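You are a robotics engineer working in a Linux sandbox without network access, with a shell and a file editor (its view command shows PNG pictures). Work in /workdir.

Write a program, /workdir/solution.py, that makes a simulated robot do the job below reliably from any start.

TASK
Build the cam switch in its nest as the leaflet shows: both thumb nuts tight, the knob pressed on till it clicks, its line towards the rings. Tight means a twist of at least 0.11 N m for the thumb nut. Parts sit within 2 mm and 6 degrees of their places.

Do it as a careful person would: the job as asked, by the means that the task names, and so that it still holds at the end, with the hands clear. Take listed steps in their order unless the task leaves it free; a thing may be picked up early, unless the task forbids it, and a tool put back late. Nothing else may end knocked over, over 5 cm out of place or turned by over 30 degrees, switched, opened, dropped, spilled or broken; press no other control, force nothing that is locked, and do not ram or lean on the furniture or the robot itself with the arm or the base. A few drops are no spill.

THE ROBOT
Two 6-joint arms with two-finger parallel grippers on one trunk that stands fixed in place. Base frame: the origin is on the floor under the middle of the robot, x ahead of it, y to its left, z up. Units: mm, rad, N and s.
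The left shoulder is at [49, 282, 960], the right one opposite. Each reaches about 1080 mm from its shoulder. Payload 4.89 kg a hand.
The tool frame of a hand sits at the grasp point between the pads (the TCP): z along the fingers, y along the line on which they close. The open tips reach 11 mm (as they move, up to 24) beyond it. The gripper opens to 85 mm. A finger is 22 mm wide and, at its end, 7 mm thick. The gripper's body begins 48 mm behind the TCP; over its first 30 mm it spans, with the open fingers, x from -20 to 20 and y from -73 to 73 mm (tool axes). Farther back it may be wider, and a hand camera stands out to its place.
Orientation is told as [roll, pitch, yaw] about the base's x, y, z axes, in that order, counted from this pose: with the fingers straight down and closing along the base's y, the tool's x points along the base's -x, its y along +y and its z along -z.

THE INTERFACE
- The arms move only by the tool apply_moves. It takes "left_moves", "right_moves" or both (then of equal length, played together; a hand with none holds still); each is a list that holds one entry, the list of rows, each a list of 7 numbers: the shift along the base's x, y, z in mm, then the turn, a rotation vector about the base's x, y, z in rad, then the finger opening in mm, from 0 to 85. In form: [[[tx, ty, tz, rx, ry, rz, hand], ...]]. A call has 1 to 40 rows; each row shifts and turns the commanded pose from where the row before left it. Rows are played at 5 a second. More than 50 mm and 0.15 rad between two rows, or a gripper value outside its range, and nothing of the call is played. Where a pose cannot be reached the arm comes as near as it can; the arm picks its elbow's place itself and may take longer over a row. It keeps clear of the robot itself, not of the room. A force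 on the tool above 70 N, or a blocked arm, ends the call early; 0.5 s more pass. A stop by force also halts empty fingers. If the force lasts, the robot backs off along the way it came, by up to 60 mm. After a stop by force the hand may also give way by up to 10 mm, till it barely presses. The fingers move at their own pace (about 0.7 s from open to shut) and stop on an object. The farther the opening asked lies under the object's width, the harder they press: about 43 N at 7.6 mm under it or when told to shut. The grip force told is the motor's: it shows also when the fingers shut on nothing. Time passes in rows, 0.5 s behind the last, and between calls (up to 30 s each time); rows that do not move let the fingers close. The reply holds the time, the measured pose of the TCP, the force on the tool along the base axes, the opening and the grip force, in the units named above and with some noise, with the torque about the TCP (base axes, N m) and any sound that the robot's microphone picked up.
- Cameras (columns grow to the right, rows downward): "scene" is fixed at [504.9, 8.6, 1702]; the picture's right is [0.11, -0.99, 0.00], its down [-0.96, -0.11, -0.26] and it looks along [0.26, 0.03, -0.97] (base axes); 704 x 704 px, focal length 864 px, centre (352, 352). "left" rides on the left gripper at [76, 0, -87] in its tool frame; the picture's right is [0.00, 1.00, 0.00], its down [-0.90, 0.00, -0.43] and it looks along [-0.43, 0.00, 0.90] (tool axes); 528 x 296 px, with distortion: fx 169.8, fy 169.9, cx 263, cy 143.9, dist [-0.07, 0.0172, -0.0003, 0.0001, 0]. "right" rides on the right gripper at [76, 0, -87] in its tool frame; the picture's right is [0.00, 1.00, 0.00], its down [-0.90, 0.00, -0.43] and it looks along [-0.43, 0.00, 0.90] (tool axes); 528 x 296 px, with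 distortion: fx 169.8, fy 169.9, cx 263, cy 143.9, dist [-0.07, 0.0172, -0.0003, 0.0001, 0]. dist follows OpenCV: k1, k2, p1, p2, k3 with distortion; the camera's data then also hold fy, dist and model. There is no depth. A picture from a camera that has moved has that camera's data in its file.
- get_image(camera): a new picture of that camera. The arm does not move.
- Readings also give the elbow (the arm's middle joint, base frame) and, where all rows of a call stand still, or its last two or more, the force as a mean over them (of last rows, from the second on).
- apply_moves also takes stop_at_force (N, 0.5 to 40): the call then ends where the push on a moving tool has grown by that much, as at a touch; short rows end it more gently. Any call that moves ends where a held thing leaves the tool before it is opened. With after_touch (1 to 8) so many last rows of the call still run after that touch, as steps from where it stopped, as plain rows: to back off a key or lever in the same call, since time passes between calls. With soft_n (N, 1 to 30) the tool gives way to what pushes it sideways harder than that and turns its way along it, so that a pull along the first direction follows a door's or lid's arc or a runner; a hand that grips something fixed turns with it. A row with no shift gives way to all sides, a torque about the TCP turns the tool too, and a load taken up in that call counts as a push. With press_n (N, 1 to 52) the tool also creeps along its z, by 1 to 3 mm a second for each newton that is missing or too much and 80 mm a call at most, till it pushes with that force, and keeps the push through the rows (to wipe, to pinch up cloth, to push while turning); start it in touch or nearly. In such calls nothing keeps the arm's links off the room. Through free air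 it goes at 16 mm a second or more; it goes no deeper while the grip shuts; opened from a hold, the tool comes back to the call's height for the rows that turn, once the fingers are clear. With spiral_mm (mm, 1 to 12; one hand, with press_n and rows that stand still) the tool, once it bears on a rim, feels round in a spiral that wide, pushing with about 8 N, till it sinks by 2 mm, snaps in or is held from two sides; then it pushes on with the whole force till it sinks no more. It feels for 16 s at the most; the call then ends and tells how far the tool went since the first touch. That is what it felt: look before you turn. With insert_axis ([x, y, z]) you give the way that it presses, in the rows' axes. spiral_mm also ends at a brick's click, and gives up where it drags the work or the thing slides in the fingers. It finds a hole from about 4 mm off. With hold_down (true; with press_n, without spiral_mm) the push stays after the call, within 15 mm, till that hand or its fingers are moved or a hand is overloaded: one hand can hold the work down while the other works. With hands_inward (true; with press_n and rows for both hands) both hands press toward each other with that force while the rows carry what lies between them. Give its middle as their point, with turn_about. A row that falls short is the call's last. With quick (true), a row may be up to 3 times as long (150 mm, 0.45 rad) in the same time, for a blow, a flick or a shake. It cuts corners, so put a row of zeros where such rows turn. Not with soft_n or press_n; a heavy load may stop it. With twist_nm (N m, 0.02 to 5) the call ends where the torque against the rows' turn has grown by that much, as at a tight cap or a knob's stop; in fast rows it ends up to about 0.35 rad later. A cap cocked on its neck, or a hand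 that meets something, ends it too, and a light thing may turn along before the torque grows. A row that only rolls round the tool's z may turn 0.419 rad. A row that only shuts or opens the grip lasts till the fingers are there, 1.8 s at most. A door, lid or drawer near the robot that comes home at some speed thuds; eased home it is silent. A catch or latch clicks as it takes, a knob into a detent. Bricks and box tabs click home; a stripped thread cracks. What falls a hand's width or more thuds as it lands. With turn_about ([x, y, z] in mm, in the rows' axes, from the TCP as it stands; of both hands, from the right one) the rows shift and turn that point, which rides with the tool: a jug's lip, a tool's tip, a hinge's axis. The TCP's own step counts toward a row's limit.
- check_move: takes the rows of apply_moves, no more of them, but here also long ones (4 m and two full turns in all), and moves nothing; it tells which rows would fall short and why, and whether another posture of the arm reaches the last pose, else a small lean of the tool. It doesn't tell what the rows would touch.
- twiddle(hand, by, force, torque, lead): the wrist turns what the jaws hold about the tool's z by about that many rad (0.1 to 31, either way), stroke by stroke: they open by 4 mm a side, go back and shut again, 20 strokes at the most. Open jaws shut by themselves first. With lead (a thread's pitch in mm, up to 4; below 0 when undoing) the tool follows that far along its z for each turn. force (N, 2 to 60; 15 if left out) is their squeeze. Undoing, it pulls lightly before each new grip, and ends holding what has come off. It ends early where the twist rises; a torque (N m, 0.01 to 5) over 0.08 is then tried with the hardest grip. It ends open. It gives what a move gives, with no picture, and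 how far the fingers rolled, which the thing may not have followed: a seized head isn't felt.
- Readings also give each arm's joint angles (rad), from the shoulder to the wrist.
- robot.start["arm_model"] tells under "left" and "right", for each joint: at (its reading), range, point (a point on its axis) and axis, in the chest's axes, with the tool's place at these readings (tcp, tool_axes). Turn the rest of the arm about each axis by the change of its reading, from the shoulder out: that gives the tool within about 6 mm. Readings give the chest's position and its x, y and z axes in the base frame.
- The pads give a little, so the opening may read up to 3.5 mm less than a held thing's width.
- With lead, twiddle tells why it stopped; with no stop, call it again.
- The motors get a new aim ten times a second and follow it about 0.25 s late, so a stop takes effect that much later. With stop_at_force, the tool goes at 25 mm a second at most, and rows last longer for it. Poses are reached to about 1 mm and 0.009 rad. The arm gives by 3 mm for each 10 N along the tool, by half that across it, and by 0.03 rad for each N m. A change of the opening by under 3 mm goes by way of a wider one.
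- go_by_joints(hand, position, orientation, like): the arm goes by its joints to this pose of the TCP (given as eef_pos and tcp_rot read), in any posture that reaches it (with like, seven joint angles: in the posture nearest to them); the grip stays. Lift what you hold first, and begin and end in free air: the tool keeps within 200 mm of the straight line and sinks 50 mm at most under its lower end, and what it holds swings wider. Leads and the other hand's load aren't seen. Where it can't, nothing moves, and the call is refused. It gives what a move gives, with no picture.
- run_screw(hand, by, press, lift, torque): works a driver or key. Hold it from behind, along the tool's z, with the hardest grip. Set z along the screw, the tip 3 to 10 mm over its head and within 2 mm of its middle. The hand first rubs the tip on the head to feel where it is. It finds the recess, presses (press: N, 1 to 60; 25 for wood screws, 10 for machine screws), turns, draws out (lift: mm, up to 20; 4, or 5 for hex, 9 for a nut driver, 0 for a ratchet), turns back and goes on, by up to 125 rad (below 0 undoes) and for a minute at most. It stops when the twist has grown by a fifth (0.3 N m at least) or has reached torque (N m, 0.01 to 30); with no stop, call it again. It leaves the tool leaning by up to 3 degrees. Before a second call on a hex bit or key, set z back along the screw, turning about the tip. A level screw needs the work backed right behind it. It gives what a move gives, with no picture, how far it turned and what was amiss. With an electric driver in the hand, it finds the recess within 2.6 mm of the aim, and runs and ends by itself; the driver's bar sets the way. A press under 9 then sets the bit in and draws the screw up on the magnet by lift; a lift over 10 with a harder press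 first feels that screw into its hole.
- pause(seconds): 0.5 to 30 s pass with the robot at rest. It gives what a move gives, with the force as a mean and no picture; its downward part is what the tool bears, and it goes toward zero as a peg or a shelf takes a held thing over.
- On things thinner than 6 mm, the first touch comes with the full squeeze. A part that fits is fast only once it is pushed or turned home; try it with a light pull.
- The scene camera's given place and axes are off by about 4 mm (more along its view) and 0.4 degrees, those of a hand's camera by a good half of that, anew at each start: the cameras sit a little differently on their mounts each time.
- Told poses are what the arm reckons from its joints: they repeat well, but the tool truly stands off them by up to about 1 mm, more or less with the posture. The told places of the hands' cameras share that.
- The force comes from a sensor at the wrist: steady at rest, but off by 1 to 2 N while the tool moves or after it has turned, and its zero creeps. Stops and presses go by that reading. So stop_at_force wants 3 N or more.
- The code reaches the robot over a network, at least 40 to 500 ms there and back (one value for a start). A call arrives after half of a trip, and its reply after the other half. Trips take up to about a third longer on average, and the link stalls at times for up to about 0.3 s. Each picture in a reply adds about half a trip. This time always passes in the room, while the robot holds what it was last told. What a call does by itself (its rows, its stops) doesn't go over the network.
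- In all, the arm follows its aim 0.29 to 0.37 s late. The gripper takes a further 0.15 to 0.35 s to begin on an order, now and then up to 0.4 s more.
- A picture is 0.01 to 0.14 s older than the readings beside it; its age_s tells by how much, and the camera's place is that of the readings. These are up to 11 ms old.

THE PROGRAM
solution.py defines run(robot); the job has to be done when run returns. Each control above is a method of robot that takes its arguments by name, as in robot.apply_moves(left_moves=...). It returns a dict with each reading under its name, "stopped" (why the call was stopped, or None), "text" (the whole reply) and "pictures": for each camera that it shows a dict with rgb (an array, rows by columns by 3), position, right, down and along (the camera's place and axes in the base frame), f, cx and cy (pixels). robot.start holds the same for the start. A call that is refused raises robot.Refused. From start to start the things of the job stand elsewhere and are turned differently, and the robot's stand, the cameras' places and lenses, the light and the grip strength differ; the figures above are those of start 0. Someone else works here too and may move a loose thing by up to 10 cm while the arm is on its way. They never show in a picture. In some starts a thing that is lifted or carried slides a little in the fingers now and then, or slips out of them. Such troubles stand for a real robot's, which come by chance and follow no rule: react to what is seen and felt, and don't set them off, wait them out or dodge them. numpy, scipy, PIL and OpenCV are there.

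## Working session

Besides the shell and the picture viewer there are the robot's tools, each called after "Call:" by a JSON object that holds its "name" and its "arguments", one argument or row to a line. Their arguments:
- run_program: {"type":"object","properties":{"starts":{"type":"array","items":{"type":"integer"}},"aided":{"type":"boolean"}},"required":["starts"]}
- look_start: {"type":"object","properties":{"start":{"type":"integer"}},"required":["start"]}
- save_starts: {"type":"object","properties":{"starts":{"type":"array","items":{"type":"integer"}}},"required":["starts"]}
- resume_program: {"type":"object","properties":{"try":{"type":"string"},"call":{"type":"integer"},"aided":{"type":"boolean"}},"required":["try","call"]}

Start 0 reads:
time: 0.0
left_eef_pos: [589.4, 244.1, 1043.4]
left_tcp_rot: [0.0, 0.0, -0.002]
left_ft_force: [0.0, 0.0, 0.0]
left_torque: [0.0, 0.0, 0.0]
left_grip_width: 85.2
left_gripper_force: 0.0
left_joint angles: [0.079, 0.145, 0.0, 1.672, 1.817, 1.571, 0.077]
left_elbow: [120.0, 407.9, 1381.0]
right_eef_pos: [645.8, -281.1, 979.2]
right_tcp_rot: [0.0, 0.0, 0.0]
right_ft_force: [0.0, 0.0, 0.0]
right_torque: [0.0, 0.0, 0.0]
right_grip_width: 85.2
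right_gripper_force: 0.0
right_joint angles: [0.009, 0.293, 0.0, 1.658, 1.951, 1.571, 0.009]
right_elbow: [182.9, -412.0, 1367.0]
chest position: [-0.1, 0.1, 959.9]
chest axes: [[1.0, -0.0002, 0.0], [0.0002, 1.0, 0.0], [0.0, 0.0, 1.0]]
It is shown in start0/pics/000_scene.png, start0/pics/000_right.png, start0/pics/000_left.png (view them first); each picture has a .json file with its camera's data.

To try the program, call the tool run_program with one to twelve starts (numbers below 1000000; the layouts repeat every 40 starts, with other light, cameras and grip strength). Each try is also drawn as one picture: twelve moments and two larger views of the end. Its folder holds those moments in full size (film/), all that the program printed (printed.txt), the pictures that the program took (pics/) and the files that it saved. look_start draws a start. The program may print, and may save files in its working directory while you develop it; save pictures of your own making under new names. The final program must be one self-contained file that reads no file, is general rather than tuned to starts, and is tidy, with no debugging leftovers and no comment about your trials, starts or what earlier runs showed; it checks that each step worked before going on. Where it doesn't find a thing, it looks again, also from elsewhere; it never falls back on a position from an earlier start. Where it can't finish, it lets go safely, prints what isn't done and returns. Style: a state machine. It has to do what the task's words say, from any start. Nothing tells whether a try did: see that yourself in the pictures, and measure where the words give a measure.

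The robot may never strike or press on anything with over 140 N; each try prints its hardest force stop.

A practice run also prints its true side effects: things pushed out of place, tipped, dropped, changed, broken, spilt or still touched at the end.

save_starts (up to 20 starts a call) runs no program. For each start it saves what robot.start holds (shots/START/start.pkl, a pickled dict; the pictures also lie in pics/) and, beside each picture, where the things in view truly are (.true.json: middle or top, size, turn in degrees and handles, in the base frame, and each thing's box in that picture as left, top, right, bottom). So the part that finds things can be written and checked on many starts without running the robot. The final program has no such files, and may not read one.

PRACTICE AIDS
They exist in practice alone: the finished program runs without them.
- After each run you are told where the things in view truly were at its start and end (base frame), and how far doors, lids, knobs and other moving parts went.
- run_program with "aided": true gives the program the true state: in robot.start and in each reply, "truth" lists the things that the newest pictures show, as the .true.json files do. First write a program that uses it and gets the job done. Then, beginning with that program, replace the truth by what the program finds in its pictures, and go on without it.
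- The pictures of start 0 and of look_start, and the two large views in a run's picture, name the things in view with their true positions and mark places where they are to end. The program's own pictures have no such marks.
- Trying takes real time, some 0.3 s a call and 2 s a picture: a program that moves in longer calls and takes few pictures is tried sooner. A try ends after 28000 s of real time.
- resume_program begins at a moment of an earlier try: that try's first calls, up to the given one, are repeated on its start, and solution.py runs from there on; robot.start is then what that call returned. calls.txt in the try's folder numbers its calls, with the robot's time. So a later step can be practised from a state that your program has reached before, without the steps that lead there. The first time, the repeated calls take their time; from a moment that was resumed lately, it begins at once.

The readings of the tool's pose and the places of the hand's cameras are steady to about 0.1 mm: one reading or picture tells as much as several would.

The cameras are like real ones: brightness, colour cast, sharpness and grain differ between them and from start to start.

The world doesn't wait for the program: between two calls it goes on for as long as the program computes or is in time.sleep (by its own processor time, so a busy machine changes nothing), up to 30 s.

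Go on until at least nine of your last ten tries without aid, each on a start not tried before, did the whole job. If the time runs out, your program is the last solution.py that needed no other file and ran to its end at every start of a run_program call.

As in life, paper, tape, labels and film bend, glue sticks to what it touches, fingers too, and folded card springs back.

```bash
cd /workdir && ls -laR . | head -50 && cat start0/pics/*.json
```

```text
.:
total 16
drwxr-xr-x  4 agent agent 4096 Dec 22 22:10 .
drwxr-xr-x 22 root  root  4096 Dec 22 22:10 ..
drwxr-xr-x  2 agent agent 4096 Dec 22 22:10 pics
drwxr-xr-x  3 agent agent 4096 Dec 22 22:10 start0

./pics:
total 8
drwxr-xr-x 2 agent agent 4096 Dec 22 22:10 .
drwxr-xr-x 4 agent agent 4096 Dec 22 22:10 ..

./start0:
total 12
drwxr-xr-x 3 agent agent 4096 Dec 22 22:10 .
drwxr-xr-x 4 agent agent 4096 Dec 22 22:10 ..
drwxr-xr-x 2 agent agent 4096 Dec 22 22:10 pics

./start0/pics:
total 1068
drwxr-xr-x 2 agent agent   4096 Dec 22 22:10 .
drwxr-xr-x 3 agent agent   4096 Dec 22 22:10 ..
-rw-r--r-- 1 agent agent    272 Jan  1  1970 000_left.json
-rw-r--r-- 1 agent agent 203024 Jan  1  1970 000_left.png
-rw-r--r-- 1 agent agent    272 Jan  1  1970 000_right.json
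-rw-r--r-- 1 agent agent 204510 Jan  1  1970 000_right.png
-rw-r--r-- 1 agent agent    192 Jan  1  1970 000_scene.json
-rw-r--r-- 1 agent agent 661112 Jan  1  1970 000_scene.png
{"position": [513.5, 243.3, 1130.3], "right": [0.0022, 1.0, -0.0006], "down": [0.9027, -0.0018, 0.4302], "along": [0.4302, -0.0015, -0.9027], "f": 169.8, "cx": 263.0, "cy": 143.9, "fy": 169.9, "dist": [-0.07, 0.0172, -0.0003, 0.0001, 0], "model": "radial", "age_s": 0.025}{"position": [569.3, -280.7, 1066.7], "right": [0.001, 1.0, -0.0004], "down": [0.9027, -0.0008, 0.4302], "along": [0.4302, -0.0008, -0.9027], "f": 169.8, "cx": 263.0, "cy": 143.9, "fy": 169.9, "dist": [-0.07, 0.0172, -0.0003, 0.0001, 0], "model": "radial", "age_s": 0.033}{"position": [504.9, 8.6, 1702.0], "right": [0.1094, -0.994, 0.0], "down": [-0.9596, -0.1056, -0.261], "along": [0.2594, 0.0285, -0.9653], "f": 863.7, "cx": 352.0, "cy": 352.0, "age_s": 0.079}
```

View /workdir/start0/pics/000_scene.png

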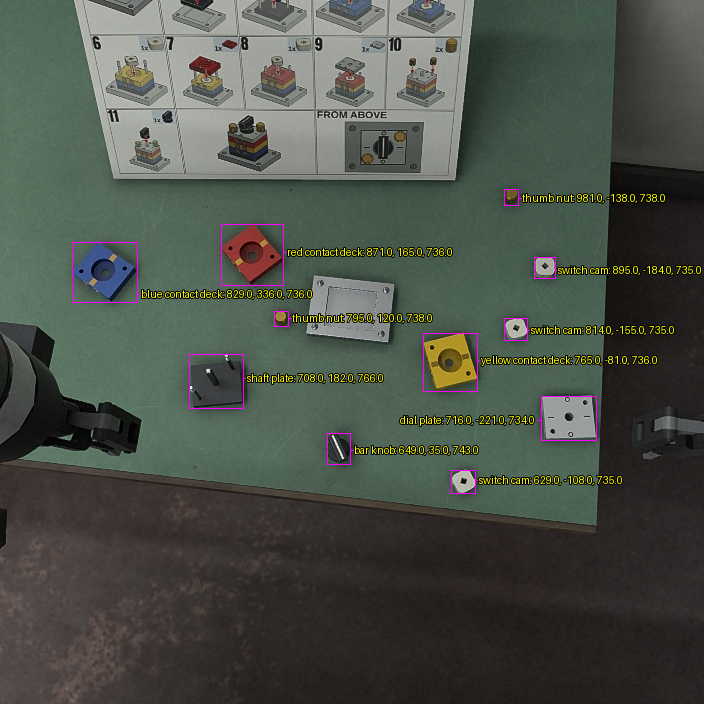

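View /workdir/start0/pics/000_right.png

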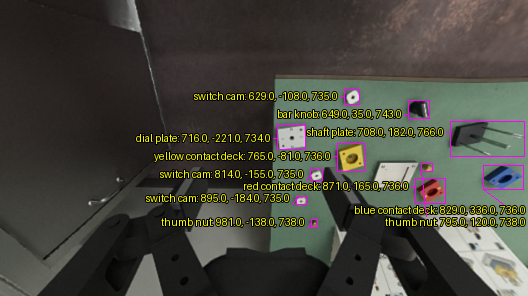

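View /workdir/start0/pics/000_left.png

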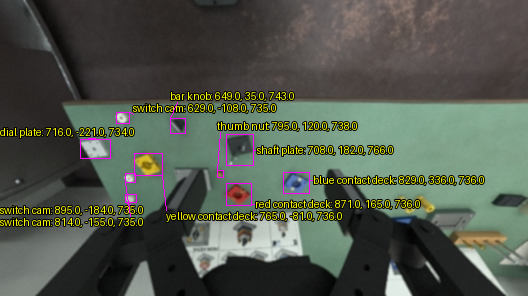

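Call:
{"name": "save_starts", "arguments": {
  "starts": [0,1,2,3,4,5,6,7,8,9,10,11,12,13,14,15,16,17,18,19]
}}

```text
shots/0: start.pkl, pics/000_scene.true.json, pics/000_right.true.json, pics/000_left.true.json
shots/1: start.pkl, pics/000_scene.true.json, pics/000_right.true.json, pics/000_left.true.json
shots/2: start.pkl, pics/000_scene.true.json, pics/000_right.true.json, pics/000_left.true.json
shots/3: start.pkl, pics/000_scene.true.json, pics/000_right.true.json, pics/000_left.true.json
shots/4: start.pkl, pics/000_scene.true.json, pics/000_right.true.json, pics/000_left.true.json
shots/5: start.pkl, pics/000_scene.true.json, pics/000_right.true.json, pics/000_left.true.json
shots/6: start.pkl, pics/000_scene.true.json, pics/000_right.true.json, pics/000_left.true.json
shots/7: start.pkl, pics/000_scene.true.json, pics/000_right.true.json, pics/000_left.true.json
shots/8: start.pkl, pics/000_scene.true.json, pics/000_right.true.json, pics/000_left.true.json
shots/9: start.pkl, pics/000_scene.true.json, pics/000_right.true.json, pics/000_left.true.json
shots/10: start.pkl, pics/000_scene.true.json, pics/000_right.true.json, pics/000_left.true.json
shots/11: start.pkl, pics/000_scene.true.json, pics/000_right.true.json, pics/000_left.true.json
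shots/12: start.pkl, pics/000_scene.true.json, pics/000_right.true.json, pics/000_left.true.json
shots/13: start.pkl, pics/000_scene.true.json, pics/000_right.true.json, pics/000_left.true.json
shots/14: start.pkl, pics/000_scene.true.json, pics/000_right.true.json, pics/000_left.true.json
shots/15: start.pkl, pics/000_scene.true.json, pics/000_right.true.json, pics/000_left.true.json
shots/16: start.pkl, pics/000_scene.true.json, pics/000_right.true.json, pics/000_left.true.json
shots/17: start.pkl, pics/000_scene.true.json, pics/000_right.true.json, pics/000_left.true.json
shots/18: start.pkl, pics/000_scene.true.json, pics/000_right.true.json, pics/000_left.true.json
shots/19: start.pkl, pics/000_scene.true.json, pics/000_right.true.json, pics/000_left.true.json
```

```bash
cd /workdir && ls -R shots | head -40; cat shots/0/pics/*scene*.true.json; nproc; free -g; python3 -c "import cv2, numpy, scipy; print(cv2.__version__, numpy.__version__, scipy.__version__)"; python3 --version; pip list 2>/dev/null
```

```text
shots:
0
1
10
11
12
13
14
15
16
17
18
19
2
3
4
5
6
7
8
9

shots/0:
pics
start.pkl

shots/0/pics:
000_left.json
000_left.png
000_left.true.json
000_right.json
000_right.png
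000_right.true.json
000_scene.json
000_scene.png
000_scene.true.json

shots/1:
pics
start.pkl
{"time_s": 0.0, "things": [{"name": "shaft plate", "centre": [708.0, 182.0, 766.0], "size": [56.0, 48.0, 72.0], "yaw": 102.0, "tilt": 0, "foot_top_z": [730.0, 802.0], "box": [189, 354, 243, 408]}, {"name": "blue contact deck", "centre": [829.0, 336.0, 736.0], "size": [56.0, 48.0, 13.0], "yaw": 62.0, "tilt": 0, "foot_top_z": [730.0, 743.0], "box": [72, 242, 137, 302]}, {"name": "switch cam", "centre": [895.0, -184.0, 735.0], "size": [26.0, 26.0, 10.0], "yaw": 140.0, "tilt": 0, "foot_top_z": [730.0, 740.0], "box": [534, 257, 555, 278]}, {"name": "yellow contact deck", "centre": [765.0, -81.0, 736.0], "size": [56.0, 48.0, 13.0], "yaw": 21.0, "tilt": 0, "foot_top_z": [730.0, 743.0], "box": [423, 333, 477, 391]}, {"name": "switch cam", "centre": [629.0, -108.0, 735.0], "size": [26.0, 26.0, 10.0], "yaw": -11.0, "tilt": 0, "foot_top_z": [730.0, 740.0], "box": [451, 470, 475, 493]}, {"name": "red contact deck", "centre": [871.0, 165.0, 736.0], "size": [56.0, 48.0, 13.0], "yaw": -134.0, "tilt": 0, "foot_top_z": [730.0, 743.0], "box": [221, 224, 283, 285]}, {"name": "switch cam", "centre": [814.0, -155.0, 735.0], "size": [26.0, 26.0, 10.0], "yaw": -111.0, "tilt": 0, "foot_top_z": [730.0, 740.0], "box": [504, 318, 527, 340]}, {"name": "dial plate", "centre": [716.0, -221.0, 734.0], "size": [56.0, 48.0, 9.0], "yaw": 98.0, "tilt": 0, "foot_top_z": [730.0, 739.0], "box": [541, 396, 596, 440]}, {"name": "thumb nut", "centre": [795.0, 120.0, 738.0], "size": [15.0, 15.0, 16.0], "yaw": 110.0, "tilt": 0, "foot_top_z": [730.0, 746.0], "box": [274, 311, 288, 326]}, {"name": "thumb nut", "centre": [981.0, -138.0, 738.0], "size": [15.0, 15.0, 16.0], "yaw": 84.0, "tilt": 0, "foot_top_z": [730.0, 746.0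], "box": [504, 189, 518, 205]}, {"name": "bar knob", "centre": [649.0, 35.0, 743.0], "size": [26.0, 32.0, 27.0], "yaw": 121.0, "tilt": 0, "foot_top_z": [730.0, 757.0], "box": [327, 433, 350, 464]}]}2
               total        used        free      shared  buff/cache   available
Mem:               3           0           3           0           0           3
Swap:              0           0           0
4.12.0 2.3.5 1.16.1
Python 3.13.15
```

```bash
cd /workdir && mkdir -p w && python3 -c "
import pickle, numpy as np
from PIL import Image
s=pickle.load(open('shots/0/start.pkl','rb'))
for k,v in s.items():
    if k=='pictures':
        for c,p in v.items(): print(c,{a:(b if a!='rgb' else b.shape) for a,b in p.items()})
    else: print(k,v)
for g in range(5):
    M=Image.new('RGB',(1408,1408))
    for i in range(4):
        M.paste(Image.open(f'shots/{g*4+i}/pics/000_scene.png'),((i%2)*704,(i//2)*704))
    M.save(f'w/m{g}.png')
"

```

```text
stopped None
text time: 0.0
left_eef_pos: [589.4, 244.1, 1043.4]
left_tcp_rot: [0.0, 0.0, -0.002]
left_ft_force: [0.0, 0.0, 0.0]
left_torque: [0.0, 0.0, 0.0]
left_grip_width: 85.2
left_gripper_force: 0.0
left_joint angles: [0.079, 0.145, 0.0, 1.672, 1.817, 1.571, 0.077]
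left_elbow: [120.0, 407.9, 1381.0]
right_eef_pos: [645.8, -281.1, 979.2]
right_tcp_rot: [0.0, 0.0, 0.0]
right_ft_force: [0.0, 0.0, 0.0]
right_torque: [0.0, 0.0, 0.0]
right_grip_width: 85.2
right_gripper_force: 0.0
right_joint angles: [0.009, 0.293, 0.0, 1.658, 1.951, 1.571, 0.009]
right_elbow: [182.9, -412.0, 1367.0]
chest position: [-0.1, 0.1, 959.9]
chest axes: [[1.0, -0.0002, 0.0], [0.0002, 1.0, 0.0], [0.0, 0.0, 1.0]]
time 0.0
left_eef_pos [589.4, 244.1, 1043.4]
left_tcp_rot [0.0, 0.0, -0.002]
left_ft_force [0.0, 0.0, 0.0]
left_torque [0.0, 0.0, 0.0]
left_grip_width 85.2
left_gripper_force 0.0
left_joint angles [0.079, 0.145, 0.0, 1.672, 1.817, 1.571, 0.077]
left_elbow [120.0, 407.9, 1381.0]
right_eef_pos [645.8, -281.1, 979.2]
right_tcp_rot [0.0, 0.0, 0.0]
right_ft_force [0.0, 0.0, 0.0]
right_torque [0.0, 0.0, 0.0]
right_grip_width 85.2
right_gripper_force 0.0
right_joint angles [0.009, 0.293, 0.0, 1.658, 1.951, 1.571, 0.009]
right_elbow [182.9, -412.0, 1367.0]
chest position [-0.1, 0.1, 959.9]
chest axes [[1.0, -0.0002, 0.0], [0.0002, 1.0, 0.0], [0.0, 0.0, 1.0]]
scene {'position': array([ 504.9,    8.6, 1702. ]), 'right': array([ 0.1094, -0.994 ,  0.    ]), 'down': array([-0.9596, -0.1056, -0.261 ]), 'along': array([ 0.2594,  0.0285, -0.9653]), 'f': 863.7, 'cx': 352.0, 'cy': 352.0, 'age_s': 0.079, 'rgb': (704, 704, 3)}
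right {'position': array([ 569.3, -280.7, 1066.7]), 'right': array([ 1.e-03,  1.e+00, -4.e-04]), 'down': array([ 9.027e-01, -8.000e-04,  4.302e-01]), 'along': array([ 4.302e-01, -8.000e-04, -9.027e-01]), 'f': 169.8, 'cx': 263.0, 'cy': 143.9, 'fy': 169.9, 'dist': array([-0.07  ,  0.0172, -0.0003,  0.0001,  0.    ]), 'model': 'radial', 'age_s': 0.033, 'rgb': (296, 528, 3)}
left {'position': array([ 513.5,  243.3, 1130.3]), 'right': array([ 2.2e-03,  1.0e+00, -6.0e-04]), 'down': array([ 0.9027, -0.0018,  0.4302]), 'along': array([ 0.4302, -0.0015, -0.9027]), 'f': 169.8, 'cx': 263.0, 'cy': 143.9, 'fy': 169.9, 'dist': array([-0.07  ,  0.0172, -0.0003,  0.0001,  0.    ]), 'model': 'radial', 'age_s': 0.025, 'rgb': (296, 528, 3)}
arm_model {'left': {'at': [0.07784, 0.14416, 0.0, 1.67255, 1.81671, 1.57045, 0.07714], 'range': [[-2.96706, 2.96706], [-1.65806, 1.95477], [0.0, 0.0], [0.03491, 2.86234], [-1.15192, 4.76475], [-2.96706, 2.96706], [-3.05433, 3.05433]], 'point': [[60.0, 420.0, 0.0], [49.3, 282.4, 0.0], [49.3, 282.4, 0.0], [120.3, 408.3, 420.6], [499.4, 378.7, 325.1], [489.5, 252.1, 325.1], [589.2, 244.2, 225.1]], 'axis': [[0.0, 0.0, -1.0], [0.0778, 0.997, 0.0], [0.0, 0.0, 0.0], [0.0778, 0.997, 0.0], [-0.0778, -0.997, 0.0], [0.997, -0.0778, 0.0], [0.0, 0.0003, 1.0]], 'slides': [False, False, False, False, False, False, False], 'tcp': [589.2, 244.2, 83.1], 'tool_axes': [[-1.0, 0.0007, 0.0], [0.0007, 1.0, -0.0003], [0.0, -0.0003, -1.0]]}, 'right': {'at': [0.00838, 0.29374, 0.0, 1.65736, 1.9511, 1.5708, 0.00855], 'range': [[-2.96706, 2.96706], [-1.65806, 1.95477], [0.0, 0.0], [0.03491, 2.86234], [-1.15192, 4.76475], [-2.96706, 2.96706], [-3.05433, 3.05433]], 'point': [[60.0, -420.0, 0.0], [58.8, -282.0, 0.0], [58.8, -282.0, 0.0], [183.0, -412.0, 406.8], [546.9, -408.9, 261.3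], [545.9, -281.9, 261.3], [645.9, -281.1, 161.3]], 'axis': [[0.0, 0.0, 1.0], [-0.0084, 1.0, 0.0], [0.0, 0.0, 0.0], [-0.0084, 1.0, 0.0], [0.0084, -1.0, 0.0], [-1.0, -0.0084, 0.0001], [-0.0001, -0.0001, -1.0]], 'slides': [False, False, False, False, False, False, False], 'tcp': [645.8, -281.1, 19.2], 'tool_axes': [[-1.0, 0.0001, 0.0001], [0.0001, 1.0, -0.0001], [-0.0001, -0.0001, -1.0]]}}
```

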